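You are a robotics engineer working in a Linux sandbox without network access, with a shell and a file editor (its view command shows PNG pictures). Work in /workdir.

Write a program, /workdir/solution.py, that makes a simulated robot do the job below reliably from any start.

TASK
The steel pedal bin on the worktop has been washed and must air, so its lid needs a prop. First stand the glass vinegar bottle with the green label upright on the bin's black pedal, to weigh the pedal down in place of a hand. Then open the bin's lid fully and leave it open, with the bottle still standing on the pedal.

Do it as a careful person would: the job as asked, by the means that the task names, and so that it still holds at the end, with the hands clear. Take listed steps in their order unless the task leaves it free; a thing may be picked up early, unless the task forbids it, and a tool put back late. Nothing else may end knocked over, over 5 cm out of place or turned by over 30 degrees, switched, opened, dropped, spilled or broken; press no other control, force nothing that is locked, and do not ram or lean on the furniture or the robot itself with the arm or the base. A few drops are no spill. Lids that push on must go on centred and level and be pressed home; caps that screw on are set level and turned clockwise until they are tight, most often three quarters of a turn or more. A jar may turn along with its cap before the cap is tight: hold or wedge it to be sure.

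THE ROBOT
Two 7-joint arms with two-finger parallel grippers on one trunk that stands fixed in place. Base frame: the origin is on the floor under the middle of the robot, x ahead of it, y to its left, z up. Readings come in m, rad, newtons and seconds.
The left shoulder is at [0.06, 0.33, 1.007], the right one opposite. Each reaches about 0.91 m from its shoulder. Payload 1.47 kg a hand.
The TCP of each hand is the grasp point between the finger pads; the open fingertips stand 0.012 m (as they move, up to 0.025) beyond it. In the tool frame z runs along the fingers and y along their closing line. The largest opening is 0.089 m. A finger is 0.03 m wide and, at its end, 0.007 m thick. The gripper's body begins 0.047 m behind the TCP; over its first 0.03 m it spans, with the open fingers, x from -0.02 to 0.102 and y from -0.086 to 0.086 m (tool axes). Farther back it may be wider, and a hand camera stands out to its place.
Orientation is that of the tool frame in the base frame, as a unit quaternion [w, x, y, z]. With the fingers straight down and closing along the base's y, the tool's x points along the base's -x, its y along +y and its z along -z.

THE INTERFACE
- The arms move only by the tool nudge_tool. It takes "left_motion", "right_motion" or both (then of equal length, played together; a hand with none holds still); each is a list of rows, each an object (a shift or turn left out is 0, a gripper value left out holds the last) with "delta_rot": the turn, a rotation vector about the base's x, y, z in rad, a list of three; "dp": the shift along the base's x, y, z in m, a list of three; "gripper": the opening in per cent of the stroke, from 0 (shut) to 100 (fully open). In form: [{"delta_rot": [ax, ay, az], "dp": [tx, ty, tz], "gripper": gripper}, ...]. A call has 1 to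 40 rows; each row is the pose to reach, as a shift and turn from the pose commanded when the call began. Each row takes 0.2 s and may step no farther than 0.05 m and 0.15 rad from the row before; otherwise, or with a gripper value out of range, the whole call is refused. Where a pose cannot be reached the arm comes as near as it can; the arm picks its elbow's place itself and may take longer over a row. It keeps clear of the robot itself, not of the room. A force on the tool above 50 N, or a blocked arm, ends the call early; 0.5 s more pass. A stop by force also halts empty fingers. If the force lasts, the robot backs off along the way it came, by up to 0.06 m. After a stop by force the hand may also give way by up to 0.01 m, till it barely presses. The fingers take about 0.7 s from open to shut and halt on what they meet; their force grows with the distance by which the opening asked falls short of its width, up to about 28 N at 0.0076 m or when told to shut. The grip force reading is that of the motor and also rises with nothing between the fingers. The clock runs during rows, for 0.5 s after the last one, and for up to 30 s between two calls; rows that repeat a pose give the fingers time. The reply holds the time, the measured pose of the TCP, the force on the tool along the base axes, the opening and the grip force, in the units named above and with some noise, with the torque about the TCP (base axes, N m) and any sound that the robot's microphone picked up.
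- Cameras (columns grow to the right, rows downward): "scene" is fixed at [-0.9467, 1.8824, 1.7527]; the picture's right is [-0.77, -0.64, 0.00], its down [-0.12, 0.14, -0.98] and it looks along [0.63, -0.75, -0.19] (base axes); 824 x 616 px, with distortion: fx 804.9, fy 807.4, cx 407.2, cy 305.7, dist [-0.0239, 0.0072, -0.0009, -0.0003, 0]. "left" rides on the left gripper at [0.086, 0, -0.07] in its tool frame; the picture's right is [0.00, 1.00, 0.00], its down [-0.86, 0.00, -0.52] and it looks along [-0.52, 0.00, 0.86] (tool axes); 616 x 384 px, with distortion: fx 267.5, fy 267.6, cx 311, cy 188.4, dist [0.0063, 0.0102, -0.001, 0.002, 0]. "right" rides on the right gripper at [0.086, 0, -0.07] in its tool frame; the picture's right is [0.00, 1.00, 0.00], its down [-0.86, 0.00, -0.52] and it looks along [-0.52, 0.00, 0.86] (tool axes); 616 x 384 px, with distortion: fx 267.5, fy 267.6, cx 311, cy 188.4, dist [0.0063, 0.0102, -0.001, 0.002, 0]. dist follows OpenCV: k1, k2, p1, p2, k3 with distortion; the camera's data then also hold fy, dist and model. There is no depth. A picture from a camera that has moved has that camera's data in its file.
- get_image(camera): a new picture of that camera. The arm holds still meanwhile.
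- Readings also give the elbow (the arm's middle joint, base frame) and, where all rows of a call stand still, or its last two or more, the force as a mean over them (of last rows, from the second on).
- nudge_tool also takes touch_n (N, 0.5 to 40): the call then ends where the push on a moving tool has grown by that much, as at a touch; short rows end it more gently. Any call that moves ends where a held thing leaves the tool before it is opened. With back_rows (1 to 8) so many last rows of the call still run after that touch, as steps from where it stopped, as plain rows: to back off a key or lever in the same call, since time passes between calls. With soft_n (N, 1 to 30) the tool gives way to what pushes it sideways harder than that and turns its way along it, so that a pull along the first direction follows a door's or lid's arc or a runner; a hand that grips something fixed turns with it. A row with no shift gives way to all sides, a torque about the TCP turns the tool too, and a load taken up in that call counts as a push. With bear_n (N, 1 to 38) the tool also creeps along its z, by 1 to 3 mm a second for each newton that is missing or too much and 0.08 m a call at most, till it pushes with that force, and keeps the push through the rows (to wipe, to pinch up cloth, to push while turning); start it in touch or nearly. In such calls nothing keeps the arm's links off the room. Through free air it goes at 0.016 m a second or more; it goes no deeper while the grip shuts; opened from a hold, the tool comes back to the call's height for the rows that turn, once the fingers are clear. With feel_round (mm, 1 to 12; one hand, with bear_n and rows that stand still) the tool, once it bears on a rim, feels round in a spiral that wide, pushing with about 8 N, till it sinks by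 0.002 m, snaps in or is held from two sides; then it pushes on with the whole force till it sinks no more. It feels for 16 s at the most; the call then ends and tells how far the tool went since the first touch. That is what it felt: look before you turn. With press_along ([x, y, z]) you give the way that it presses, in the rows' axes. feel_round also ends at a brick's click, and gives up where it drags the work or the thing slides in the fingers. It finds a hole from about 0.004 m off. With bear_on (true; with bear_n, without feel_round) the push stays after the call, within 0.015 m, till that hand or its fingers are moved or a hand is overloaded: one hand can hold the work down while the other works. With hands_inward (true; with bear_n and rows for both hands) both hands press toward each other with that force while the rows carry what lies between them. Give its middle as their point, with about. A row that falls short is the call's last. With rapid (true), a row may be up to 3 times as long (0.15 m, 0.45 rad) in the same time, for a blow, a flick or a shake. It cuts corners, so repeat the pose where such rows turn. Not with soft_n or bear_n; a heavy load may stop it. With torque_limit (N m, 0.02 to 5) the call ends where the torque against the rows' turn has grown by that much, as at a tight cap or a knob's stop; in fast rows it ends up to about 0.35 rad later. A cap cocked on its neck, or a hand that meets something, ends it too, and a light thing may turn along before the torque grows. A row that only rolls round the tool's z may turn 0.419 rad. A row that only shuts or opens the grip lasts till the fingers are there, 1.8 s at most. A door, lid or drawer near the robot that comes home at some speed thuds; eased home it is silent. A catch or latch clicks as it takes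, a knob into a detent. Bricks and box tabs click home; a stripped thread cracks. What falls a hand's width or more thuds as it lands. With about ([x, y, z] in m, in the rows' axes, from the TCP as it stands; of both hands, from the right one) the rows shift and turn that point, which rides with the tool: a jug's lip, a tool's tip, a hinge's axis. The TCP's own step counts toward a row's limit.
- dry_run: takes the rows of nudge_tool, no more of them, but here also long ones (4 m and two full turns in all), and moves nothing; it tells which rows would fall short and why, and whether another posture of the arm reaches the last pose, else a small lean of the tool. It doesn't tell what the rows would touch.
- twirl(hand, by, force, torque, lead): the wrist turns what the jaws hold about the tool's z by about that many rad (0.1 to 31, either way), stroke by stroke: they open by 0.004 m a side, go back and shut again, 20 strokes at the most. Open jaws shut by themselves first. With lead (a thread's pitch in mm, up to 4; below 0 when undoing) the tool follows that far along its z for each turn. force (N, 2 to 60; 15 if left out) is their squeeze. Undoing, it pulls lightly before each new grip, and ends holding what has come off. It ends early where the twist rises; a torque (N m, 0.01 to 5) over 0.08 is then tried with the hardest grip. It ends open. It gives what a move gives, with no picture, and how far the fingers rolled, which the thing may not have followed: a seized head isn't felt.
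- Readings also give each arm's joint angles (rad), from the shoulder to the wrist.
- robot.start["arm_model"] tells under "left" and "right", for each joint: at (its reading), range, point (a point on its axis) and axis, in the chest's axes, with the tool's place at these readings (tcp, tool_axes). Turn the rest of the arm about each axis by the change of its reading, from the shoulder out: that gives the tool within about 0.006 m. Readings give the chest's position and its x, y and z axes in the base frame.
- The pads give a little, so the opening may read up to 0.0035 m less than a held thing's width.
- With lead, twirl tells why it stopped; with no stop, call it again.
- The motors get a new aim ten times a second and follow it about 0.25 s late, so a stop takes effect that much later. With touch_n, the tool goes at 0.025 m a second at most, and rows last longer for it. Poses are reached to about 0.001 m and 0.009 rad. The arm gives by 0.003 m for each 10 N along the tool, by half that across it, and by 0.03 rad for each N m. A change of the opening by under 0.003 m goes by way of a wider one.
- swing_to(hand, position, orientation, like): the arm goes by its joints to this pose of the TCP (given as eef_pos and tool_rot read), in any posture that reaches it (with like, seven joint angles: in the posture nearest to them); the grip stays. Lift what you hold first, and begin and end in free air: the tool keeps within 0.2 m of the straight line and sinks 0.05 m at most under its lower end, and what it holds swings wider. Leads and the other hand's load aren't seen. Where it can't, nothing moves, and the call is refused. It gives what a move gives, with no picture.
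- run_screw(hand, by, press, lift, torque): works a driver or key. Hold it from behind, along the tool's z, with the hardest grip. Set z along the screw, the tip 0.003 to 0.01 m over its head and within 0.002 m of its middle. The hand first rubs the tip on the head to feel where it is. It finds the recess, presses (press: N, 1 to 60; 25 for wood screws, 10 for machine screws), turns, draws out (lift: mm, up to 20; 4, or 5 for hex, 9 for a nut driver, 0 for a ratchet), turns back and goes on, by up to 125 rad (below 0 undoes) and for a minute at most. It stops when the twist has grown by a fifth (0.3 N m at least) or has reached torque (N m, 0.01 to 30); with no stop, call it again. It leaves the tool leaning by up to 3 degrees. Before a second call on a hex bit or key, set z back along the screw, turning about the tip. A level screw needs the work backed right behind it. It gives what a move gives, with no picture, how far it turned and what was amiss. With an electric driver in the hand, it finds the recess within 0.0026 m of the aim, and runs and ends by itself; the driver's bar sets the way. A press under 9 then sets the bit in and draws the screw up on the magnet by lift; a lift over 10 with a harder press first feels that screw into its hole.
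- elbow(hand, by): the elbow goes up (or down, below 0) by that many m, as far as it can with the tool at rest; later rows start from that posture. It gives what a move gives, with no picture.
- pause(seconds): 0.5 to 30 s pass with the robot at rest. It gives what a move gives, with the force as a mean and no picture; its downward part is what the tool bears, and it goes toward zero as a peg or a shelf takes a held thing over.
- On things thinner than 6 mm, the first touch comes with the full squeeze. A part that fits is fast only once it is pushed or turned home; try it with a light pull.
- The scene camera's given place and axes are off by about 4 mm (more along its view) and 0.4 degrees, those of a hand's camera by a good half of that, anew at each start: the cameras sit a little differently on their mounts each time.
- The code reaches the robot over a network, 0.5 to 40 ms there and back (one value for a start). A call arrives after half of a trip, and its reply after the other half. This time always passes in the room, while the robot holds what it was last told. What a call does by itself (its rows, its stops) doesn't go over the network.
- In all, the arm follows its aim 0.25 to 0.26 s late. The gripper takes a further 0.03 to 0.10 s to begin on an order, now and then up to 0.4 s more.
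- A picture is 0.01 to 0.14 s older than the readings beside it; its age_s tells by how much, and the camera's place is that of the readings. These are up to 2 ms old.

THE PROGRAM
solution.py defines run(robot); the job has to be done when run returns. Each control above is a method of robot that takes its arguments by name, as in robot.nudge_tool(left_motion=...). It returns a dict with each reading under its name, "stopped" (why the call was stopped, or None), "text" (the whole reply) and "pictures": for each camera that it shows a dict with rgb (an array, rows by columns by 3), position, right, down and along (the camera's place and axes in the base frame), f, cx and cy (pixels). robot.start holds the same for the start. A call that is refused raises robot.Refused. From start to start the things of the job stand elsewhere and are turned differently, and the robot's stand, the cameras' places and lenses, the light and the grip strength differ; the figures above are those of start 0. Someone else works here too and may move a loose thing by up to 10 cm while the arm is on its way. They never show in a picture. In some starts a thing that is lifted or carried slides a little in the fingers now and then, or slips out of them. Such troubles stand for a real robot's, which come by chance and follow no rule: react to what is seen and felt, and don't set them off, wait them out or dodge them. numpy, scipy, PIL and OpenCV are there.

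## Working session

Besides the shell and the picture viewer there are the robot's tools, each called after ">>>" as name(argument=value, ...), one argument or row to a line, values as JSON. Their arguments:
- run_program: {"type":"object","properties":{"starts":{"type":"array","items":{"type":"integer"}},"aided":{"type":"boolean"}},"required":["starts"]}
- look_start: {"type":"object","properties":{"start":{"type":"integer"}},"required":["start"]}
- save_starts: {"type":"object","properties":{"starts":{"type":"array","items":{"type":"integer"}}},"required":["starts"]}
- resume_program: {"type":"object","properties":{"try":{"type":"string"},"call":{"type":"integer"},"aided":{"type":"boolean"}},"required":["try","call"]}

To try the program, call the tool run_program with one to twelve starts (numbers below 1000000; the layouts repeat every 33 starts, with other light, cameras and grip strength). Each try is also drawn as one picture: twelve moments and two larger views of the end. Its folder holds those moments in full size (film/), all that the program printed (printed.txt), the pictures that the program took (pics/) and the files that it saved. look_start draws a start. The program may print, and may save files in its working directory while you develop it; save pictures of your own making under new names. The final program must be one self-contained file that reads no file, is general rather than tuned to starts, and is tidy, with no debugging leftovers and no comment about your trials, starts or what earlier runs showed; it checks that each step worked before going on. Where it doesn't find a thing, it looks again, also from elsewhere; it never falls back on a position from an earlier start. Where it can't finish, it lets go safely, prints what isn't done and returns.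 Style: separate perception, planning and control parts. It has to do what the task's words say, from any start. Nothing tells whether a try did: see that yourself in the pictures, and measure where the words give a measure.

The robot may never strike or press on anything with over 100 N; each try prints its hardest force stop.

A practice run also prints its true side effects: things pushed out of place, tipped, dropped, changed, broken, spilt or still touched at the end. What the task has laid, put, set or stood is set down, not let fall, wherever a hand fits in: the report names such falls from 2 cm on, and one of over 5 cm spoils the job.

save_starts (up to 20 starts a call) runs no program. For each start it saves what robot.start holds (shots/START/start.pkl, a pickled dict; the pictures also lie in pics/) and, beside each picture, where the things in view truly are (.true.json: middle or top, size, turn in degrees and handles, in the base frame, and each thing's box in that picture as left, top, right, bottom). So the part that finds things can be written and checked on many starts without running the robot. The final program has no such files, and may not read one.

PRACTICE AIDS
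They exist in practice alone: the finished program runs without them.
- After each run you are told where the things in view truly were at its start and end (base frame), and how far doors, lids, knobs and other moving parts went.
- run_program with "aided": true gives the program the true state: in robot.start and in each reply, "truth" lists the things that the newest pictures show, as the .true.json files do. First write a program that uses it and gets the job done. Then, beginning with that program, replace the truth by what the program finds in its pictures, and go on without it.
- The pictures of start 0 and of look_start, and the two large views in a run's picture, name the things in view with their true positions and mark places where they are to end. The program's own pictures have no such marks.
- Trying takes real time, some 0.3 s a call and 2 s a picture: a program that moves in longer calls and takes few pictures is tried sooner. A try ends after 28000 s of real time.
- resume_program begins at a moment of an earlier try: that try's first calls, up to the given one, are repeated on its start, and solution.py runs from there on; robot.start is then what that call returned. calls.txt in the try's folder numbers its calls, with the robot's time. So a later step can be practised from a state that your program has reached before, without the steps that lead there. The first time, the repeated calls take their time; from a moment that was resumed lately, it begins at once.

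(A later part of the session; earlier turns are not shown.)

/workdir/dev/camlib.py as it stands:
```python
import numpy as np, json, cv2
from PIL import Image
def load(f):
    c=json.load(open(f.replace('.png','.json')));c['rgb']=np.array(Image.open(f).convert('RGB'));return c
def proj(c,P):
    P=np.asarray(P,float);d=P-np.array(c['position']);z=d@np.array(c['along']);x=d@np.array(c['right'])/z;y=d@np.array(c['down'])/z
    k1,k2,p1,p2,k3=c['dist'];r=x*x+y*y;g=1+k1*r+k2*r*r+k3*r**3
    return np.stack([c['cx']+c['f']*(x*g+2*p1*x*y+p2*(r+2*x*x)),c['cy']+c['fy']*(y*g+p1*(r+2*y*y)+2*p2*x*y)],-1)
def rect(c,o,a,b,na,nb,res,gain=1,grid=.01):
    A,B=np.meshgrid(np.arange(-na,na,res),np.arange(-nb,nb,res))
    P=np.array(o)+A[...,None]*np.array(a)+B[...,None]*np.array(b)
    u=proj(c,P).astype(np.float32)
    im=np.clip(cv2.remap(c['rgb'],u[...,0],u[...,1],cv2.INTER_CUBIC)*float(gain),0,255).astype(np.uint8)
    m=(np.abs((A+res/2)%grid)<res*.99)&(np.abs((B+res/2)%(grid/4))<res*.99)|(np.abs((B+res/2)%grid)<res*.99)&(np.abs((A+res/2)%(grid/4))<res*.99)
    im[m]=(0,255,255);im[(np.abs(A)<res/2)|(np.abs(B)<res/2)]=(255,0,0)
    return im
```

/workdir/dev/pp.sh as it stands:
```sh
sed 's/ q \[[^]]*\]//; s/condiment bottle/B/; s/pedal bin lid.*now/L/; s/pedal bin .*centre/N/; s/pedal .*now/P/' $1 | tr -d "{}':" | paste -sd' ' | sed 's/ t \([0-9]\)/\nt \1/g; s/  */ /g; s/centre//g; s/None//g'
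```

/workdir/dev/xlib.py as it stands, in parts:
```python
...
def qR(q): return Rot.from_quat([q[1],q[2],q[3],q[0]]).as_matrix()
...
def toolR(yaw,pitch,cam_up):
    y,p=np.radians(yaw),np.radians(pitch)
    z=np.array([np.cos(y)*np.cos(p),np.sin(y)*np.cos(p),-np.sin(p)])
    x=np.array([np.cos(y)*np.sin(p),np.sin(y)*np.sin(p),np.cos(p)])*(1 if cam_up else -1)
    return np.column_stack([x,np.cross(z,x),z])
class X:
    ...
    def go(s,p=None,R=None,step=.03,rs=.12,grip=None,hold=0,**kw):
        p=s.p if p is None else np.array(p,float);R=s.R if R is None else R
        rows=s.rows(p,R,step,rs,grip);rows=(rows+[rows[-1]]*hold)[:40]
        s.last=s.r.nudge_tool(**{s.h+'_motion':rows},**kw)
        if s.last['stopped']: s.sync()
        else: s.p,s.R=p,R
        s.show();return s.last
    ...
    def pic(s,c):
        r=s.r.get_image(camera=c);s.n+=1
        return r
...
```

```bash
cd /workdir; sh dev/pp.sh $(ls -d runs/*/ | tail -1)printed.txt
```

```text
t 15.2 p [0.4333, 0.4992, 1.1867] F [0.1, 0.1, -8.3] T [0.0, -0.02, 0.0] w 0.0304 27.0 
t 16.6 p [0.4361, 0.4987, 1.1872] F [0.2, -0.4, -8.0] T [0.01, 0.03, 0.01] w 0.0304 28.2  B  [0.435, 0.499, 1.082], tilt 0 P -0.0 L -0.0 N [0.59, 0.5, 1.086], tilt 0
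t 18.9 p [0.4344, 0.4982, 1.1799] F [-1.1, 1.2, -0.9] T [0.01, 0.0, 0.02] w 0.0304 27.6  B  [0.434, 0.498, 1.075], tilt 0 P 0.0 L -0.0 N [0.59, 0.5, 1.086], tilt 0
t 22.1 p [0.4349, 0.4977, 1.1801] F [-0.7, 0.0, 0.1] T [0.0, 0.0, -0.05] w 0.0535 0.0  B  [0.434, 0.499, 1.074], tilt 0 P 0.0 L -0.0 N [0.59, 0.5, 1.086], tilt 0
t 23.8 p [0.3842, 0.4983, 1.2396] F [0.1, -0.3, -0.5] T [-0.02, -0.01, 0.02] w 0.0535 0.1  B  [0.434, 0.499, 1.074], tilt 0 P 0.0 L -0.0 N [0.59, 0.5, 1.086], tilt 0
t 25.2 p [0.3596, 0.4979, 1.2802] F [-0.4, 0.4, 1.0] T [0.0, -0.02, 0.0] w 0.0001 19.7 
t 31.2 p [0.4006, 0.4997, 1.2394] F [-0.3, -0.1, 0.0] T [0.0, -0.02, 0.01] w 0.0001 20.6 
t 32.5 p [0.4397, 0.5007, 1.2405] F [0.1, -0.5, 0.1] T [0.0, -0.02, -0.04] w 0.0001 21.0 
t 33.6 p [0.4393, 0.5001, 1.2555] F [0.0, 0.7, -0.7] T [0.0, 0.0, 0.0] w 0.0001 20.7  B  [0.434, 0.499, 1.074], tilt 0 P 0.1 L 1.3 N [0.59, 0.5, 1.086], tilt 0
t 35.9 p [0.4452, 0.4995, 1.2979] F [0.2, 0.1, 0.0] T [0.05, 0.01, 0.0] w 0.0001 22.1  B  [0.432, 0.499, 1.07], tilt 1 P 1.1 L 11.1 N [0.59, 0.5, 1.086], tilt 0
t 38.2 p [0.4579, 0.4999, 1.3398] F [-0.5, 0.2, -0.8] T [-0.01, 0.0, 0.0] w 0.0001 20.9  B  [0.43, 0.499, 1.066], tilt 2 P 2.0 L 21.2 N [0.59, 0.5, 1.086], tilt 0
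t 40.5 p [0.4775, 0.4986, 1.3784] F [-0.6, 0.0, -0.6] T [0.0, 0.01, -0.02] w 0.0001 20.5  B  [0.428, 0.499, 1.061], tilt 3 P 3.0 L 31.2 N [0.59, 0.5, 1.086], tilt 0
t 42.8 p [0.504, 0.4996, 1.413] F [-0.2, -0.2, -0.1] T [-0.02, 0.04, 0.02] w 0.0001 20.5  B  [0.426, 0.499, 1.057], tilt 4 P 3.9 L 41.3 N [0.59, 0.5, 1.086], tilt 0
t 44.5 p [0.5227, 0.4999, 1.4313] F [0.1, -0.1, 0.3] T [-0.02, 0.0, -0.03] w 0.0001 20.6  B  [0.425, 0.499, 1.054], tilt 5 P 4.5 L 47.5 N [0.59, 0.5, 1.086], tilt 0
t 45.9 p [0.5357, 0.4999, 1.4423] F [0.5, 0.8, 1.4] T [0.01, 0.0, 0.0] w 0.0001 20.6  B  [0.424, 0.499, 1.052], tilt 5 P 4.9 L 51.6
t 46.8 p [0.5433, 0.4995, 1.4485] F [0.0, 0.1, 0.0] T [0.0, -0.03, 0.0] w 0.0001 20.3  B  [0.423, 0.499, 1.051], tilt 5 P 5.2 L 54.5
t 47.7 p [0.551, 0.4993, 1.4529] F [-1.0, 0.2, 0.8] T [0.03, 0.0, 0.03] w 0.0001 21.2  B  [0.422, 0.499, 1.047], tilt 6 P 6.1 L 64.3
t 48.4 p [0.551, 0.4992, 1.4529] F [-0.7, -0.2, 0.5] T [-0.01, 0.03, 0.0] w 0.0001 21.0  B  [0.421, 0.499, 1.045], tilt 7 P 6.5 L 68.2
t 49.1 p [0.551, 0.4992, 1.4529] F [0.3, 0.3, -0.4] T [0.01, 0.01, -0.01] w 0.0001 20.0  B  [0.421, 0.499, 1.045], tilt 7 P 6.5 L 68.2
t 49.8 p [0.551, 0.4992, 1.4529] F [-0.1, 0.5, 0.0] T [-0.01, 0.01, -0.01] w 0.0001 20.2  B  [0.421, 0.499, 1.045], tilt 7 P 6.5 L 68.2
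t 50.5 p [0.551, 0.4992, 1.4529] F [-0.5, 0.1, -0.4] T [-0.02, -0.03, 0.01] w 0.0001 20.2  B  [0.421, 0.499, 1.045], tilt 7 P 6.5 L 68.2
t 51.2 p [0.551, 0.4992, 1.4529] F [1.0, 0.2, 0.1] T [0.0, 0.04, -0.02] w 0.0001 20.6  B  [0.421, 0.499, 1.045], tilt 7 P 6.5 L 68.2
t 51.9 p [0.551, 0.4992, 1.4529] F [0.0, 0.6, -0.5] T [-0.02, -0.02, -0.05] w 0.0001 20.6  B  [0.421, 0.499, 1.045], tilt 7 P 6.5 L 68.2
t 52.6 p [0.551, 0.4992, 1.4529] F [-0.4, 0.5, -0.3] T [-0.05, -0.03, -0.01] w 0.0001 20.2  B  [0.421, 0.499, 1.045], tilt 7 P 6.5 L 68.2
t 53.4 p [0.551, 0.4992, 1.4529] F [-0.2, -0.3, -0.5] T [0.01, -0.05, -0.04] w 0.0001 21.2  B  [0.421, 0.499, 1.045], tilt 7 P 6.5 L 68.2
```

```bash
cd /workdir; cat > dev/e6.py <<'E'
def run(robot):
    x=X(robot,'left')
    x.pic('scene')
    x.show=lambda:None
    R0=toolR(0,50,False)
    R=Rot.from_euler('y',-1.5,degrees=True).as_matrix()@R0
    off=R0.T@np.array([-.0005,0,-.2215])
    for lat in [0,.012,.024,.036,-.018,-.03]:
        print('lat',lat)
        u0=np.sqrt(.1545**2-lat**2)
        x.go(np.array([.59-u0-.006,.5+lat,.964])-R@off,R,step=.005,hold=3)
        for d in np.arange(-.003,.0081,.001):
            l=x.go(np.array([.59-u0+d,.5+lat,.964])-R@off,R,hold=4)
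            Rm=qR(l['left_tool_rot']);b=np.array(l['left_eef_pos'])+Rm@off
            t=[t for t in l['truth'] if t['name']=='condiment bottle'][0]
            print('  d %.1f'%(d*1e3),'base u %.1f v %.1f r %.1f'%((.59-b[0])*1e3,(b[1]-.5)*1e3,1e3*np.hypot(.59-b[0],b[1]-.5)),l['left_wrist_torque'],l['left_contact_force'],t['centre'],t['tilt'])
            if l['left_wrist_torque'][1]>(.2 if lat!=-.03 else 1): break
        x.go(x.p-[.008,0,0],step=.004)
E
cat dev/xlib.py dev/e6.py > solution.py
```

```text
(no output)
```

>>> resume_program(
  try="004_start0",
  call=10,
  aided=true,
)

```text
start 0: the program ran to its end; ended at 130 s after 78 calls; force stops 0; side effects: vinegar bottle/cap is still touched; picture: runs/008_start0/film.png
truly, at the start (base frame, m): condiment bottle middle [0.488, 0.315, 1.03], turned -80.0 degrees; pedal middle [0.44, 0.5, 0.953], turned to -0.0 degrees (shut 0.0, open 6.0); pedal bin lid middle [0.589, 0.5, 1.277], turned to -0.0 degrees (shut 0.0, open 94.0); lid middle [0.488, 0.315, 1.141], turned -80.0 degrees; pedal bin middle [0.59, 0.5, 1.086], turned -90.0 degrees
truly, at the end (base frame, m): condiment bottle middle [0.434, 0.469, 1.08], turned -77.0 degrees; pedal middle [0.44, 0.5, 0.953], turned to -0.0 degrees (shut 0.0, open 6.0); pedal bin lid middle [0.589, 0.5, 1.277], turned to -0.0 degrees (shut 0.0, open 94.0); lid middle [0.434, 0.469, 1.191], turned -77.0 degrees; pedal bin middle [0.59, 0.5, 1.086], turned -90.0 degrees
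truly, parts that move: pedal turns from 0 (shut) to 6 (open) degrees: -0 at the start, -0 to -0 on the way, -0 at the end; pedal bin lid turns from 0 (shut) to 94 (open) degrees: -0 at the start, -0 to -0 on the way, -0 at the end; utensil drawer slides from 0 (shut) to 380 (open) mm: 0 at the start, 0 to 0 on the way, 0 at the end
.1] [0.441, 0.535, 1.079] 0
  d 8.0 base u 143.0 v 34.7 r 147.1 [-0.01, 0.15, 0.01] [-2.3, -0.7, -8.9] [0.441, 0.535, 1.079] 0
lat -0.018
  d -3.0 base u 155.4 v -19.5 r 156.6 [0.01, -0.02, -0.04] [-0.4, -0.2, -8.9] [0.429, 0.48, 1.08] 0
  d -2.0 base u 154.7 v -19.2 r 155.9 [-0.01, -0.01, -0.02] [0.5, 0.2, -8.3] [0.43, 0.48, 1.08] 0
  d -1.0 base u 153.6 v -19.0 r 154.8 [0.02, 0.04, 0.02] [0.4, 0.2, -9.2] [0.431, 0.48, 1.079] 0
  d 0.0 base u 152.1 v -19.2 r 153.3 [-0.02, -0.01, -0.02] [0.0, 0.1, -8.3] [0.432, 0.48, 1.08] 0
  d 1.0 base u 151.2 v -19.0 r 152.4 [0.0, -0.02, 0.03] [0.6, -0.7, -9.3] [0.433, 0.48, 1.079] 0
  d 2.0 base u 151.2 v -19.0 r 152.4 [-0.01, 0.0, 0.0] [-0.8, -0.9, -7.9] [0.433, 0.48, 1.079] 0
  d 3.0 base u 150.4 v -18.8 r 151.6 [0.03, -0.02, -0.01] [-0.4, -0.1, -8.3] [0.434, 0.481, 1.079] 0
  d 4.0 base u 148.4 v -18.9 r 149.6 [-0.01, -0.01, 0.0] [0.0, -0.5, -8.8] [0.436, 0.481, 1.079] 0
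  d 5.0 base u 147.8 v -18.8 r 149.0 [-0.01, 0.0, 0.02] [-0.7, -0.6, -8.1] [0.437, 0.481, 1.08] 0
  d 6.0 base u 147.0 v -18.6 r 148.2 [0.0, -0.03, -0.01] [1.2, -0.2, -8.1] [0.438, 0.481, 1.08] 0
  d 7.0 base u 146.0 v -18.4 r 147.1 [-0.01, 0.02, 0.02] [-0.3, 0.4, -8.0] [0.438, 0.481, 1.079] 0
  d 8.0 base u 146.8 v -19.6 r 148.1 [-0.05, 0.15, -0.01] [-1.7, -0.1, -9.6] [0.438, 0.48, 1.08] 0
lat -0.03
  d -3.0 base u 154.3 v -30.8 r 157.3 [0.0, 0.01, -0.05] [-1.1, 0.3, -8.0] [0.43, 0.469, 1.08] 0
  d -2.0 base u 154.3 v -30.8 r 157.3 [0.01, 0.0, 0.01] [0.1, 0.3, -8.1] [0.43, 0.469, 1.08] 0
  d -1.0 base u 152.2 v -31.1 r 155.3 [0.01, 0.03, 0.01] [-0.1, 0.0, -8.0] [0.432, 0.469, 1.08] 0
  d 0.0 base u 150.9 v -31.7 r 154.2 [0.03, 0.02, 0.04] [0.5, -0.1, -8.2] [0.434, 0.468, 1.08] 0
  d 1.0 base u 150.9 v -31.7 r 154.2 [-0.01, 0.01, 0.0] [0.0, -0.5, -8.2] [0.434, 0.468, 1.08] 0
  d 2.0 base u 149.1 v -31.1 r 152.3 [-0.01, 0.0, 0.0] [-0.2, 0.3, -8.5] [0.435, 0.469, 1.08] 0
  d 3.0 base u 148.3 v -30.8 r 151.5 [-0.01, 0.05, -0.01] [0.4, -0.2, -8.8] [0.436, 0.469, 1.08] 0
  d 4.0 base u 147.5 v -30.7 r 150.7 [0.0, -0.02, -0.01] [-0.2, -0.2, -8.8] [0.437, 0.469, 1.079] 0
  d 5.0 base u 146.0 v -31.5 r 149.3 [0.04, 0.02, 0.0] [0.8, 0.6, -8.8] [0.438, 0.468, 1.079] 0
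  d 6.0 base u 144.6 v -31.0 r 147.9 [-0.03, 0.0, -0.01] [0.5, -0.3, -8.1] [0.44, 0.469, 1.079] 0
  d 7.0 base u 143.7 v -31.4 r 147.1 [-0.03, -0.03, 0.0] [-0.1, 0.4, -9.4] [0.441, 0.469, 1.079] 0
  d 8.0 base u 143.6 v -30.9 r 146.9 [0.01, 0.12, -0.02] [-0.8, 0.1, -8.8] [0.441, 0.469, 1.079] 0
```

```bash
cd /workdir; head -42 $(ls -d runs/*/ | tail -1)printed.txt
```

```text
lat 0
  d -3.0 base u 156.4 v -2.1 r 156.4 [0.03, 0.04, 0.0] [0.3, 1.1, -8.2] [0.43, 0.499, 1.08] 1
  d -2.0 base u 156.4 v -1.7 r 156.4 [0.03, 0.05, 0.02] [-0.9, 0.7, -8.1] [0.43, 0.499, 1.08] 1
  d -1.0 base u 155.6 v -1.4 r 155.6 [-0.03, 0.02, 0.0] [0.5, 0.5, -8.8] [0.431, 0.499, 1.08] 1
  d 0.0 base u 153.5 v -2.1 r 153.5 [-0.01, 0.02, -0.01] [0.5, 0.2, -8.5] [0.433, 0.498, 1.081] 1
  d 1.0 base u 153.2 v -2.3 r 153.2 [0.0, 0.05, -0.05] [1.2, -0.4, -8.0] [0.433, 0.498, 1.08] 1
  d 2.0 base u 152.4 v -2.3 r 152.4 [0.09, 0.14, 0.02] [-0.1, 0.7, -8.3] [0.434, 0.497, 1.08] 1
  d 3.0 base u 151.7 v -2.0 r 151.7 [0.07, 0.1, -0.01] [0.1, -0.3, -8.2] [0.434, 0.496, 1.08] 1
  d 4.0 base u 150.9 v -3.0 r 150.9 [-0.01, 0.22, -0.01] [-1.3, 1.1, -8.8] [0.435, 0.496, 1.08] 1
lat 0.012
  d -3.0 base u 156.1 v 9.4 r 156.4 [0.01, 0.05, -0.02] [-0.6, 0.0, -9.0] [0.429, 0.509, 1.079] 1
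  d -2.0 base u 155.2 v 9.5 r 155.5 [0.05, 0.04, -0.02] [-0.5, 0.7, -7.9] [0.43, 0.509, 1.08] 1
  d -1.0 base u 153.6 v 9.1 r 153.8 [0.02, 0.04, -0.01] [0.1, -0.1, -9.1] [0.431, 0.508, 1.079] 1
  d 0.0 base u 152.8 v 9.1 r 153.0 [0.04, 0.01, 0.04] [-0.2, 0.3, -8.0] [0.432, 0.508, 1.079] 1
  d 1.0 base u 151.9 v 9.4 r 152.2 [0.02, -0.01, -0.03] [-0.5, -0.3, -7.9] [0.433, 0.509, 1.08] 1
  d 2.0 base u 150.6 v 8.8 r 150.8 [0.02, 0.04, -0.01] [0.8, 0.5, -9.1] [0.434, 0.508, 1.08] 1
  d 3.0 base u 149.8 v 9.2 r 150.1 [0.04, 0.07, -0.03] [0.0, 0.0, -9.2] [0.435, 0.508, 1.08] 1
  d 4.0 base u 149.5 v 9.1 r 149.8 [0.0, 0.13, -0.02] [-0.5, -0.1, -8.3] [0.435, 0.508, 1.08] 1
  d 5.0 base u 148.1 v 10.0 r 148.4 [0.02, 0.25, -0.02] [-0.9, 0.3, -7.9] [0.436, 0.509, 1.08] 0
lat 0.024
  d -3.0 base u 153.5 v 21.5 r 155.0 [0.04, 0.03, 0.0] [-0.2, 0.7, -8.2] [0.43, 0.522, 1.079] 1
  d -2.0 base u 152.8 v 21.6 r 154.3 [-0.02, -0.02, -0.02] [0.3, -0.3, -7.9] [0.431, 0.522, 1.08] 1
  d -1.0 base u 151.8 v 21.7 r 153.3 [0.0, 0.02, -0.01] [0.4, -0.5, -9.4] [0.432, 0.522, 1.08] 1
  d 0.0 base u 150.9 v 21.9 r 152.5 [0.0, 0.04, 0.03] [0.2, 0.2, -7.8] [0.433, 0.522, 1.08] 1
  d 1.0 base u 150.4 v 22.1 r 152.0 [-0.01, -0.01, 0.03] [-1.2, 0.5, -7.2] [0.433, 0.522, 1.08] 1
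  d 2.0 base u 149.0 v 21.4 r 150.5 [0.02, 0.02, -0.03] [0.7, -0.5, -9.0] [0.435, 0.521, 1.08] 1
  d 3.0 base u 147.5 v 22.1 r 149.1 [-0.03, -0.02, -0.01] [0.5, 0.2, -9.6] [0.436, 0.522, 1.08] 1
  d 4.0 base u 148.5 v 24.2 r 150.5 [-0.02, 0.0, 0.0] [0.3, 0.7, -9.2] [0.436, 0.523, 1.08] 0
  d 5.0 base u 146.7 v 23.4 r 148.5 [0.03, -0.02, -0.02] [1.0, 0.5, -8.5] [0.438, 0.523, 1.08] 0
  d 6.0 base u 146.0 v 23.6 r 147.9 [0.01, 0.01, 0.0] [-0.6, 0.3, -8.5] [0.438, 0.523, 1.08] 0
  d 7.0 base u 145.8 v 23.8 r 147.7 [0.0, 0.03, -0.01] [0.0, -0.2, -8.6] [0.439, 0.523, 1.08] 0
  d 8.0 base u 145.9 v 23.5 r 147.8 [0.04, 0.16, -0.04] [-1.7, 0.8, -7.7] [0.439, 0.523, 1.08] 1
lat 0.036
  d -3.0 base u 153.0 v 35.5 r 157.1 [0.02, -0.01, 0.02] [-0.3, 0.2, -8.9] [0.431, 0.535, 1.08] 0
  d -2.0 base u 152.1 v 35.6 r 156.2 [0.01, 0.01, -0.01] [-0.5, 0.3, -8.2] [0.432, 0.535, 1.079] 0
  d -1.0 base u 150.4 v 35.9 r 154.6 [-0.02, -0.01, 0.0] [-0.2, -0.8, -8.4] [0.434, 0.535, 1.08] 0
  d 0.0 base u 150.3 v 35.4 r 154.4 [0.02, -0.02, 0.01] [0.5, 0.2, -8.2] [0.434, 0.535, 1.08] 0
  d 1.0 base u 149.1 v 34.6 r 153.1 [0.01, -0.03, 0.02] [-0.1, -0.4, -7.7] [0.435, 0.534, 1.079] 0
  d 2.0 base u 148.2 v 34.9 r 152.2 [0.0, -0.03, -0.01] [-0.3, 0.7, -8.2] [0.436, 0.534, 1.08] 0
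  d 3.0 base u 147.1 v 35.1 r 151.2 [0.01, -0.02, 0.0] [0.2, 0.3, -8.5] [0.437, 0.535, 1.08] 0
  d 4.0 base u 145.6 v 35.3 r 149.8 [0.03, -0.01, -0.02] [-0.3, -0.4, -8.1] [0.439, 0.535, 1.079] 0
  d 5.0 base u 144.9 v 35.3 r 149.1 [0.0, 0.03, -0.03] [-0.6, -0.6, -8.6] [0.44, 0.535, 1.079] 0
```

```bash
cd /workdir; cat > dev/iktest.py <<'E'
import sys;sys.path.insert(0,'dev')
from xlib import *
import re
st=pickle.load(open('shots/0/start.pkl','rb'));m=st['arm_model']['left']
P=np.array(m['point'])+[0,0,1.007];A=np.array(m['axis']);A/=np.linalg.norm(A,axis=1)[:,None];at=np.array(m['at'])
def fk(q):
    R=np.eye(3);t=np.zeros(3);ps=[];ax=[]
    for i in range(7):
        ps.append(R@P[i]+t);ax.append(R@A[i])
        Q=Rot.from_rotvec(A[i]*(q[i]-at[i])).as_matrix()
        t=t+R@(P[i]-Q@P[i]);R=R@Q
    p=R@(np.array(m['tcp'])+[0,0,1.007])+t
    ax=np.array(ax);J=np.vstack([np.cross(ax,p-np.array(ps)).T,ax.T])
    return p,R@np.array(m['tool_axes']).T,J
def track(q,q1):
    p0,R0,_=fk(q);p1,R1,_=fk(q1);w=Rot.from_matrix(R1@R0.T).as_rotvec();q=q.copy()
    for s in np.linspace(0,1,40):
        for it in range(3):
            p,R,J=fk(q);e=np.r_[p0+s*(p1-p0)-p,Rot.from_matrix(Rot.from_rotvec(w*s).as_matrix()@R0@R.T).as_rotvec()]
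            q+=np.linalg.pinv(J)@e
    return q
for f in sys.argv[1:]:
    L=[(np.array(eval(re.search(r' q (\[.*?\])',l).group(1))),np.array(eval(re.search(r' p (\[.*?\])',l).group(1)))) for l in open(f) if l.startswith('t ')]
    for (a,_),(b,p) in zip(L,L[1:]):
        if np.abs(a-b).max()>.05: print(np.round(b-a,2),'err',np.round(b-track(a,b),3),'fk',np.round(1e3*(fk(b)[0]-p),1))
E
python3 dev/iktest.py runs/003_start0/printed.txt runs/007_start0/printed.txt;  python3 dev/iktest.py runs/005_start0/printed.txt | tail -12
```

```text
[-0.09 -0.38 -0.14  0.35 -0.28 -0.1  -0.14] err [ 0.008 -0.007  0.004 -0.001 -0.004  0.008  0.006] fk [-0.4  0.1 -0.2]
[-0.16 -0.36  0.02  0.41 -0.2  -0.19  0.  ] err [-0.  0. -0.  0.  0. -0. -0.] fk [-0.3  0.7 -0. ]
[ 0.    0.16  0.31 -0.23  0.12 -0.01 -0.03] err [-0.004  0.001 -0.001  0.     0.002 -0.003 -0.002] fk [ 0.1 -0.5 -0. ]
[ 0.18  0.72 -0.16 -0.97  0.08  0.25 -0.26] err [-0.015  0.006 -0.007  0.002  0.014 -0.01  -0.007] fk [-0.3  0.8 -0.3]
[-0.   -0.43  0.15  1.03 -0.12 -0.55  0.62] err [ 0.028 -0.01   0.001 -0.002 -0.016  0.022  0.011] fk [-0.3 -0.5  0.4]
[-0.   -0.07 -0.14  0.18  0.03 -0.03  0.07] err [-0.001  0.001 -0.     0.     0.001 -0.001 -0.   ] fk [-0.1 -0.2  0.6]
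[-0.04  0.09  0.15 -0.13  0.14  0.11 -0.03] err [-0.002  0.001 -0.001  0.     0.001 -0.002 -0.001] fk [-0.5  0.2  0.2]
[-0.02  0.09  0.07 -0.12  0.07  0.06 -0.03] err [-0.009  0.003 -0.003  0.001  0.006 -0.008 -0.004] fk [ 0.1 -0.2 -0.2]
[-1.53  0.7  -0.3   0.61 -0.54 -2.63  3.72] err [-0.858  0.946  0.259 -0.128 -0.057 -1.124  0.51 ] fk [0.2 0.1 0.1]
[ 0.08  0.1   0.02 -0.03  0.16  0.02 -0.11] err [ 0.004 -0.001 -0.003  0.    -0.     0.002 -0.001] fk [-0.   0.2 -0.5]
[ 0.   -0.01  0.02 -0.05 -0.05  0.02  0.08] err [ 0. -0. -0.  0. -0.  0. -0.] fk [ 0.1 -0.7 -0.4]
[ 0.01  0.01  0.04 -0.15 -0.1   0.03  0.2 ] err [ 0.002 -0.001 -0.001  0.    -0.001  0.001 -0.   ] fk [ 0.2  0.1 -0.8]
[ 0.01  0.05  0.03 -0.17 -0.06  0.01  0.16] err [-0.001  0.     0.     0.     0.    -0.    -0.   ] fk [ 0.3 -0.3  0.3]
[ 0.    0.08  0.03 -0.18 -0.06  0.    0.16] err [-0.001  0.     0.001  0.     0.    -0.    -0.   ] fk [0.1 0.8 0.5]
[ 0.01  0.11  0.01 -0.19 -0.02 -0.01  0.12] err [-0.  0.  0.  0.  0. -0. -0.] fk [ 0.1 -0.   0.2]
[ 0.    0.08  0.   -0.12  0.   -0.01  0.06] err [-0.002  0.     0.001  0.     0.001 -0.    -0.   ] fk [ 0.3 -0.1 -0.2]
[ 0.    0.05  0.   -0.07  0.    0.    0.04] err [-0.002  0.     0.002  0.     0.001 -0.    -0.   ] fk [ 0.1 -0.4 -0.1]
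[-0.    0.03  0.   -0.06 -0.02 -0.01  0.04] err [-0.001  0.     0.001  0.     0.    -0.    -0.   ] fk [-0.4 -0.6  0.2]
[ 0.01  0.09 -0.01 -0.09  0.07 -0.02 -0.01] err [ 0.001 -0.    -0.001  0.    -0.     0.    -0.   ] fk [-0.4  0.1  0.4]
[ 0.    0.05 -0.01 -0.06  0.02 -0.01  0.02] err [-0.  0.  0. -0.  0. -0.  0.] fk [-0.1 -0.1  0.1]
[-0.    0.05 -0.   -0.04  0.06 -0.02 -0.02] err [-0. -0.  0.  0. -0.  0. -0.] fk [ 0.4 -0.8 -0. ]
[-0.01  0.05  0.   -0.06  0.04 -0.01  0.  ] err [-0.001 -0.     0.001  0.    -0.     0.    -0.   ] fk [ 0.2 -0.7 -0.1]
[-0.01  0.05  0.   -0.06  0.03  0.    0.01] err [-0.002 -0.     0.002  0.    -0.     0.    -0.   ] fk [ 0.3 -0.9 -0.2]
[-0.01  0.05  0.01 -0.06  0.03  0.    0.01] err [-0.002 -0.     0.002  0.    -0.     0.    -0.001] fk [-0.  -0.1  0.3]
[-0.02  0.06  0.01 -0.06  0.05 -0.01 -0.  ] err [-0.002 -0.     0.003  0.    -0.     0.    -0.001] fk [-0.1  0.8 -0.1]
[-0.02  0.06  0.01 -0.07  0.03  0.01  0.01] err [-0.002 -0.001  0.003  0.    -0.     0.001 -0.001] fk [ 0.2  0.4 -0.1]
[-0.02  0.06  0.01 -0.07  0.04  0.   -0.  ] err [-0.002 -0.001  0.003  0.    -0.     0.001 -0.001] fk [-0.4 -0.3  0.3]
[-0.03  0.05  0.01 -0.08  0.02  0.01  0.01] err [-0.002 -0.001  0.003  0.    -0.     0.    -0.001] fk [ 0.4 -0.8  0.3]
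[-0.03  0.06  0.02 -0.08  0.03  0.02  0.01] err [-0.002 -0.001  0.003  0.    -0.001  0.001 -0.002] fk [-0.2  0.4  0.2]
[ 0.15 -0.25 -0.06  0.44  0.07 -0.16 -0.26] err [-0.009 -0.002  0.012  0.001 -0.001  0.001 -0.004] fk [ 0.4 -0.7 -1. ]
```

```bash
cd /workdir; cat > dev/zero.py <<'E'
import sys;sys.path.insert(0,'dev')
from xlib import *
for s in (0,1,11):
  st=pickle.load(open(f'shots/{s}/start.pkl','rb'))
  for h in('left','right'):
    m=st['arm_model'][h]
    P=np.array(m['point']);A=np.array(m['axis']);A/=np.linalg.norm(A,axis=1)[:,None];at=np.array(m['at'])
    R=np.eye(3);t=np.zeros(3);ps=[];ax=[]
    for i in range(7):
        ps.append(R@P[i]+t);ax.append(R@A[i])
        Q=Rot.from_rotvec(A[i]*(-at[i])).as_matrix()
        t=t+R@(P[i]-Q@P[i]);R=R@Q
    print(s,h,at,m['range'][1]);print(np.round(np.array(ps)-ps[0],4).tolist());print(np.round(ax,2).tolist());print(R@m['tcp']+t-ps[0],np.round(R@np.array(m['tool_axes']).T,2).tolist())
E
python3 dev/zero.py
```

```text
0 left [ 1.5197 -0.895  -0.57    1.6931 -0.5405  2.1831 -2.3351] [-2.02458, 2.05949]
[[0.0, 0.0, 0.0], [0.0, 0.0, 0.0], [0.0, -0.0, 0.293], [0.0525, -0.0, 0.293], [-0.0249, 0.0, 0.6354], [-0.0249, 0.0, 0.6354], [-0.1009, 0.0, 0.7324]]
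[[0.0, 0.0, -1.0], [0.0, 1.0, 0.0], [0.0, 0.0, -1.0], [0.0, 1.0, 0.0], [-0.0, -0.0, -1.0], [0.0, 1.0, -0.0], [-0.0, -0.0, -1.0]]
[-0.1009  0.0001  0.8822] [[-1.0, -0.0, 0.0], [0.0, -1.0, 0.0], [0.0, 0.0, 1.0]]
0 right [ 1.0537 -0.7011 -0.4972  1.7305 -0.3499  2.0248 -2.6393] [-2.02458, 2.05949]
[[0.0, 0.0, 0.0], [0.0, 0.0, 0.0], [0.0, -0.0, 0.293], [0.0525, -0.0, 0.2929], [-0.0251, -0.0, 0.6354], [-0.0251, -0.0, 0.6354], [-0.1011, -0.0, 0.7324]]
[[0.0, 0.0, 1.0], [-0.0, 1.0, 0.0], [-0.0, -0.0, 1.0], [-0.0, 1.0, 0.0], [-0.0, -0.0, 1.0], [-0.0, 1.0, -0.0], [-0.0, -0.0, 1.0]]
[-0.1011 -0.      0.8822] [[-1.0, 0.0, -0.0], [-0.0, -1.0, -0.0], [-0.0, -0.0, 1.0]]
1 left [ 1.5197 -0.895  -0.57    1.6931 -0.5405  2.1831 -2.3351] [-2.02458, 2.05949]
[[0.0, 0.0, 0.0], [0.0, 0.0, 0.0], [0.0, -0.0, 0.293], [0.0525, -0.0, 0.293], [-0.0249, 0.0, 0.6354], [-0.0249, 0.0, 0.6354], [-0.1009, 0.0, 0.7324]]
[[0.0, 0.0, -1.0], [0.0, 1.0, 0.0], [0.0, 0.0, -1.0], [0.0, 1.0, 0.0], [-0.0, -0.0, -1.0], [0.0, 1.0, -0.0], [0.0, 0.0, -1.0]]
[-0.1009  0.0001  0.8822] [[-1.0, -0.0, -0.0], [0.0, -1.0, -0.0], [-0.0, -0.0, 1.0]]
1 right [-1.5041 -0.1157 -0.0405  1.3966 -0.0049  1.8603  1.5958] [-2.02458, 2.05949]
[[0.0, 0.0, 0.0], [0.0, 0.0, 0.0], [0.0, -0.0001, 0.293], [0.0525, -0.0, 0.293], [-0.0249, -0.0, 0.6355], [-0.0249, -0.0, 0.6355], [-0.1009, -0.0, 0.7325]]
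[[0.0, 0.0, 1.0], [0.0, 1.0, 0.0], [0.0, -0.0, 1.0], [-0.0, 1.0, 0.0], [0.0, 0.0, 1.0], [-0.0, 1.0, 0.0], [0.0, -0.0, 1.0]]
[-0.1009 -0.0001  0.8823] [[-1.0, 0.0, 0.0], [-0.0, -1.0, -0.0], [0.0, -0.0, 1.0]]
11 left [-1.4247 -0.1943 -0.0899  1.1017 -0.022   2.2333  1.6153] [-2.02458, 2.05949]
[[0.0, 0.0, 0.0], [0.0, 0.0, 0.0], [-0.0, -0.0, 0.293], [0.0525, -0.0, 0.293], [-0.025, 0.0, 0.6355], [-0.025, 0.0, 0.6355], [-0.101, -0.0, 0.7325]]
[[0.0, 0.0, -1.0], [-0.0, 1.0, 0.0], [0.0, -0.0, -1.0], [-0.0, 1.0, 0.0], [0.0, 0.0, -1.0], [-0.0, 1.0, 0.0], [-0.0, 0.0, -1.0]]
[-0.101  -0.      0.8823] [[-1.0, 0.0, 0.0], [-0.0, -1.0, -0.0], [0.0, -0.0, 1.0]]
11 right [ 1.0537 -0.7013 -0.4972  1.7305 -0.3499  2.0248 -2.6393] [-2.02458, 2.05949]
[[0.0, 0.0, 0.0], [0.0, 0.0, 0.0], [0.0001, -0.0, 0.293], [0.0525, 0.0, 0.293], [-0.0251, -0.0001, 0.6355], [-0.0251, -0.0001, 0.6355], [-0.1011, -0.0001, 0.7325]]
[[0.0, 0.0, 1.0], [-0.0, 1.0, 0.0], [0.0, -0.0, 1.0], [-0.0, 1.0, 0.0], [0.0, -0.0, 1.0], [-0.0, 1.0, 0.0], [0.0, -0.0, 1.0]]
[-0.1011 -0.0001  0.8823] [[-1.0, 0.0, 0.0], [-0.0, -1.0, -0.0], [0.0, -0.0, 1.0]]
```

```bash
cd /workdir; cat > dev/carve.py <<'E'
# vote, in each link's own frame, on which voxels always look white (arm) in the scene pictures
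import sys;sys.path.insert(0,'dev')
from xlib import *
from camlib import *
def frames(m,q):
    P=np.array(m['point'])+[0,0,1.007];A=np.array(m['axis']);A/=np.linalg.norm(A,axis=1)[:,None];at=np.array(m['at'])
    R=np.eye(3);t=np.zeros(3);out=[]
    for i in range(7):
        Q=Rot.from_rotvec(A[i]*(q[i]-at[i])).as_matrix()
        t=t+R@(P[i]-Q@P[i]);R=R@Q;out.append((R,t))
    return out,P[0]
def place(m,q,link,X):
    if link==0: return X+np.array(m['point'][0])+[0,0,1.007]
    F0,S=frames(m,np.zeros(7));F,_=frames(m,q)
    R0,t0=F0[link-1];R,t=F[link-1]
    return ((X+S-t0)@R0)@R.T+t
SP=[(0,0,0,-.2,.066),(0,0,0,-.12,.066),
(1,0,0,-.05,.066),(1,0,.045,0,.062),
(2,0,-.045,0,.062),(2,0,-.05,.06,.058),(2,0,-.025,.12,.056),(2,0,0,.18,.055),
(3,0,0,.235,.055),(3,.0525,.0,.293,.058),(3,.0525,-.03,.293,.056),
(4,.0525,.06,.293,.056),(4,.02,.06,.34,.052),(4,-.015,.03,.39,.05),(4,-.025,0,.44,.05),
(5,-.025,0,.5,.048),(5,-.025,.035,.55,.04),(5,-.025,.06,.595,.038),(5,-.025,.06,.635,.042),
(6,-.025,0,.635,.05),(6,-.101,0,.635,.048),(6,-.101,0,.69,.046),
(7,-.101,0,.745,.046),(7,-.101,0,.795,.05)]
if __name__=='__main__':
  ims=[]
  for s,h in [(4,'left'),(9,'left'),(8,'left'),(31,'left'),(12,'right'),(12,'left'),(27,'right'),(19,'left'),(11,'left'),(25,'left'),(16,'right'),(6,'left')]:
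    st=pickle.load(open(f'shots/{s}/start.pkl','rb'));c=st['pictures']['scene'];m=st['arm_model'][h]
    im=cv2.resize((c['rgb']/255.)**2*255,None,fx=2,fy=2).astype(np.uint8);U=[]
    for l,x,y,z,r in SP:
        p=place(m,m['at'],l,np.array([x,y,z]));u=proj(c,p)*2;U.append(u)
        cv2.circle(im,(int(u[0]),int(u[1])),int(2*c['f']*r/((p-c['position'])@c['along'])),[(255,0,0),(0,160,0),(0,0,255),(255,0,255)][l%4],1,cv2.LINE_AA)
    U=np.array(U);ctr=(U.min(0)+U.max(0))/2;w=(U.max(0)-U.min(0)).max()/2+90
    ims.append(np.array(Image.fromarray(im).crop((ctr[0]-w,ctr[1]-w,ctr[0]+w,ctr[1]+w)).resize((480,480),Image.LANCZOS)))
  Image.fromarray(np.vstack([np.hstack(ims[i:i+4]) for i in(0,4,8)])).save('pics/s.png')
E
python3 dev/carve.py
```

```text
(no output)
```

View /workdir/pics/s.png

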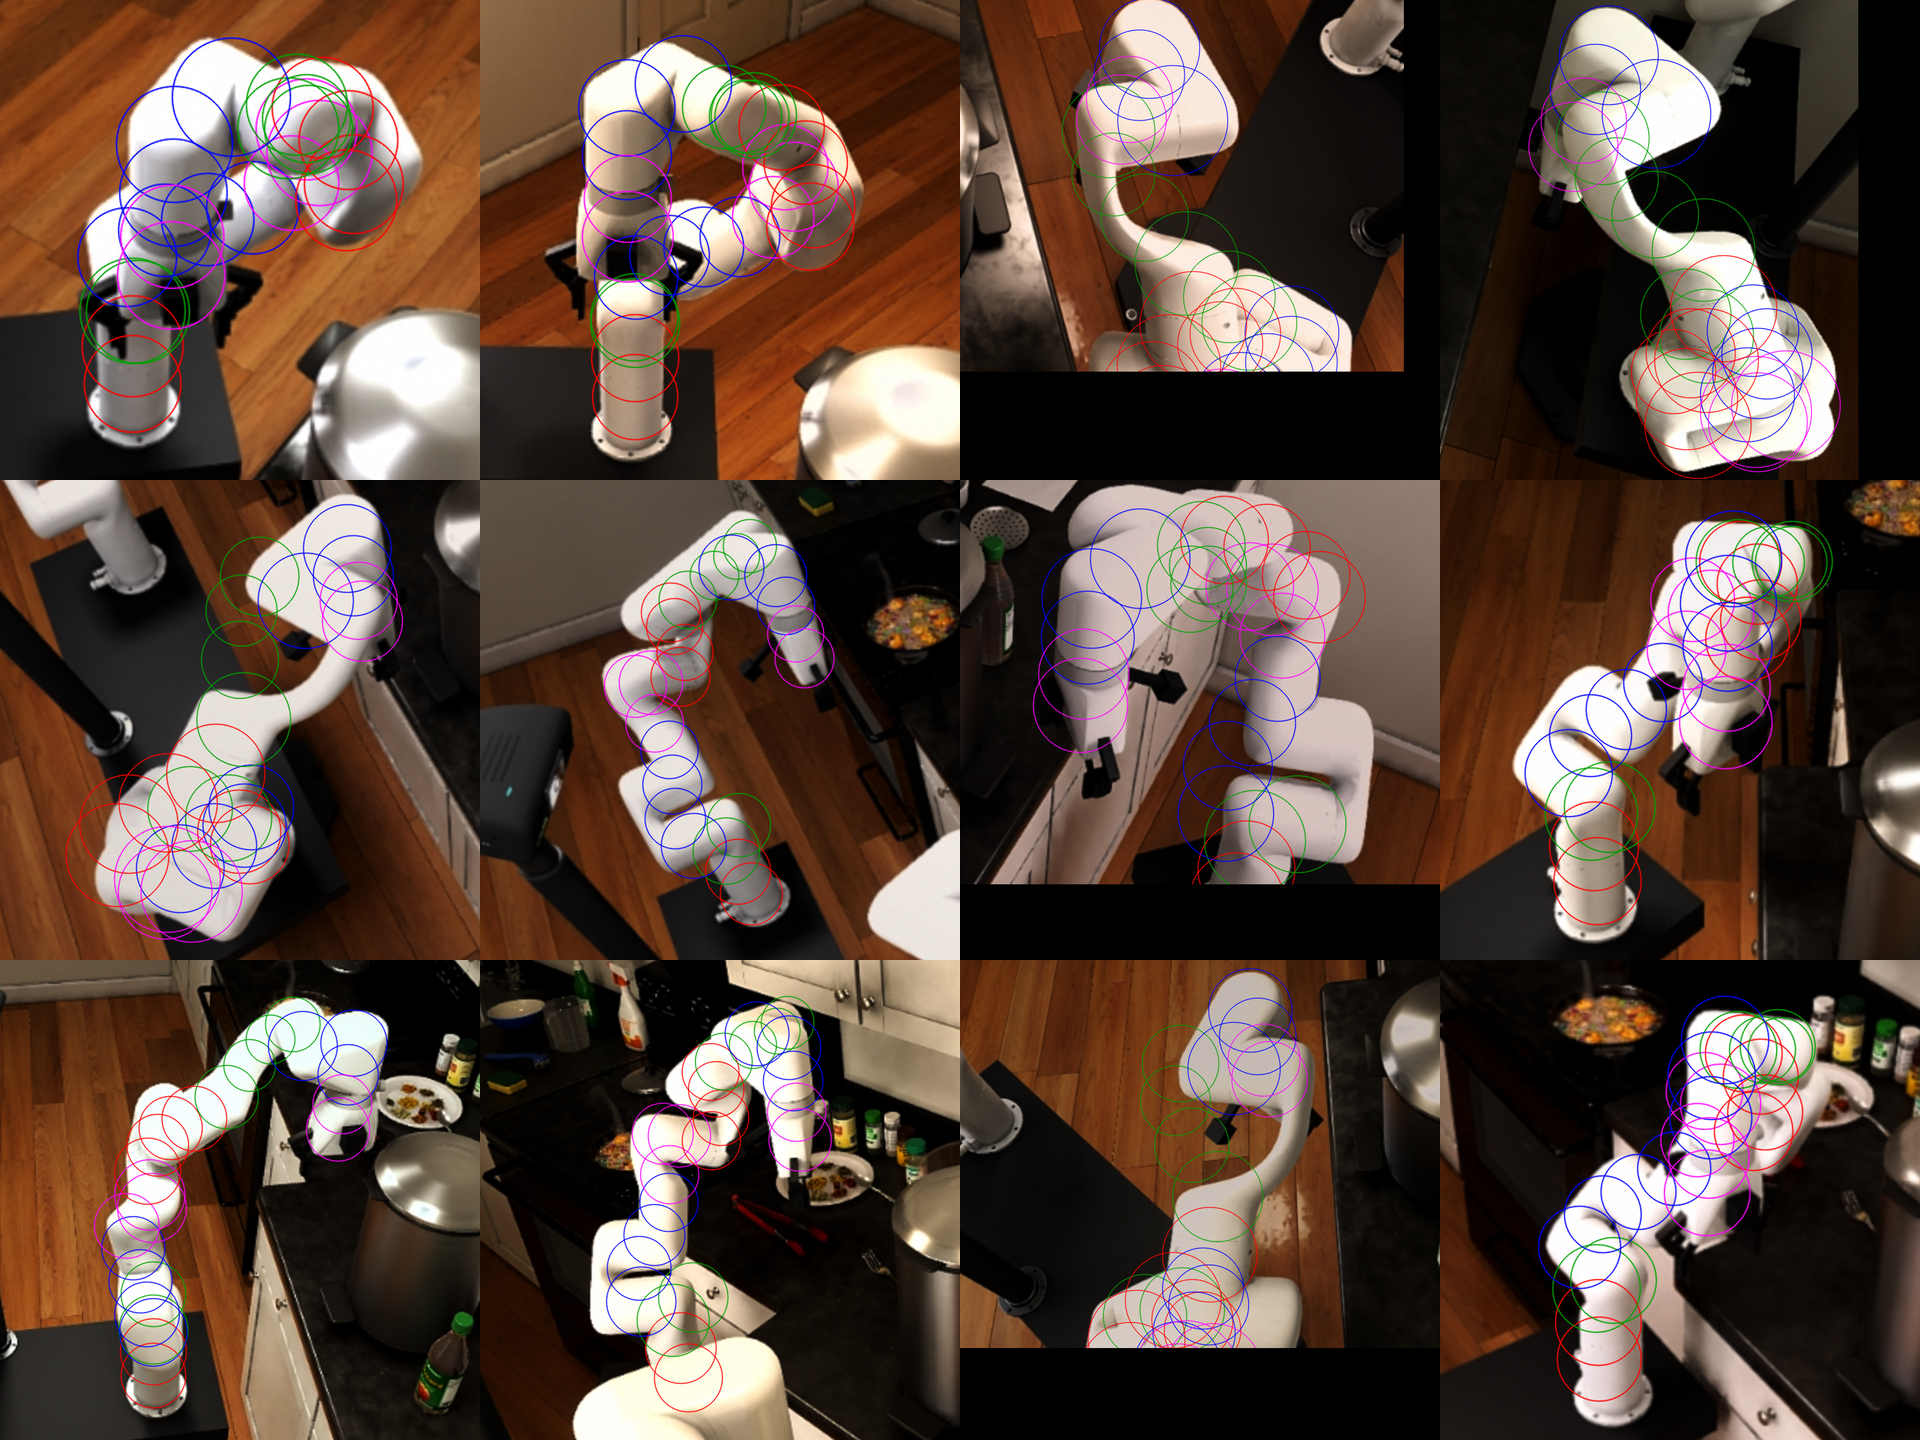

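```bash
cd /workdir; cat > dev/carve2.py <<'E'
import sys;sys.path.insert(0,'dev')
from carve import *
exec(open('dev/sp.py').read())
res=.006
xs=np.arange(-.2,.16,res);ys=np.arange(-.15,.15,res)
ZR={1:(-.14,.1),2:(-.08,.22),3:(.16,.38),4:(.22,.48),5:(.42,.7),6:(.56,.76),7:(.7,.86)}
ST=[pickle.load(open(f'shots/{s}/start.pkl','rb')) for s in range(33)]
M=[]
for st in ST:
    im=st['pictures']['scene']['rgb'].astype(float);M.append((im.min(2)<70)|((im[...,0]-im[...,2])>.36*im[...,0]))
cols=[]
for l,(a,b) in ZR.items():
    zs=np.arange(a,a+.3,res);G=np.stack(np.meshgrid(xs,ys,zs,indexing='ij'),-1);X=G.reshape(-1,3);v=np.zeros(len(X))
    for st,mk in zip(ST,M):
        c=st['pictures']['scene']
        for h,sg in(('left',1),('right',-1)):
            m=st['arm_model'][h];P=place(m,m['at'],l,X*[1,sg,1]);u=np.round(proj(c,P)).astype(int)
            ok=(u[:,0]>=0)&(u[:,0]<mk.shape[1])&(u[:,1]>=0)&(u[:,1]<mk.shape[0])&((P-c['position'])@c['along']>.1)
            v[ok]+=mk[u[ok,1],u[ok,0]]
    V=v.reshape(G.shape[:3]);S=5;pair=[]
    for ax,co in((1,xs),(0,ys)):
        im=np.clip(255-V.min(ax)*40,0,255).T.astype(np.uint8);im=cv2.cvtColor(cv2.resize(im,None,fx=S,fy=S,interpolation=cv2.INTER_NEAREST),cv2.COLOR_GRAY2RGB)
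        for k,x,y,z,r in SP:
            if k==l: cv2.circle(im,(int((((x if ax else y)-co[0])/res+.5)*S),int(((z-zs[0])/res+.5)*S)),int(r/res*S),(255,0,0),1)
        im=np.pad(im[::-1],((0,260-im.shape[0]),(0,310-im.shape[1]),(0,0)),constant_values=60);pair.append(im)
    cols.append(np.hstack(pair))
cols+=[cols[0]*0]*2
Image.fromarray(np.vstack([np.hstack(cols[i:i+3]) for i in(0,3,6)])).save('pics/s.png')
E
cat > dev/sp.py <<'E'
SP=[(0,0,0,-.2,.066),(0,0,0,-.12,.06),
(1,0,0,-.06,.058),(1,0,0,0,.06),(1,0,-.06,0,.06),
(2,0,-.085,-.01,.055),(2,0,-.085,.05,.055),(2,0,-.075,.11,.06),(2,0,-.01,.115,.058),(2,0,0,.17,.052),
(3,0,0,.22,.052),(3,.04,-.01,.28,.056),(3,.0525,.05,.293,.054),
(4,.0525,.08,.293,.05),(4,.015,.08,.335,.05),(4,-.02,.07,.38,.052),(4,-.025,0,.385,.052),(4,-.025,0,.44,.048),
(5,-.025,0,.49,.046),(5,-.025,.04,.53,.042),(5,-.025,.06,.585,.04),(5,-.025,.055,.635,.044),
(6,-.025,-.02,.635,.052),(6,-.101,0,.625,.052),(6,-.101,0,.69,.046),
(7,-.101,0,.745,.046),(7,-.101,0,.795,.05)]
E
python3 dev/carve2.py
```

```text
/workdir/dev/carve2.py:17: RuntimeWarning: invalid value encountered in cast
  m=st['arm_model'][h];P=place(m,m['at'],l,X*[1,sg,1]);u=np.round(proj(c,P)).astype(int)
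```

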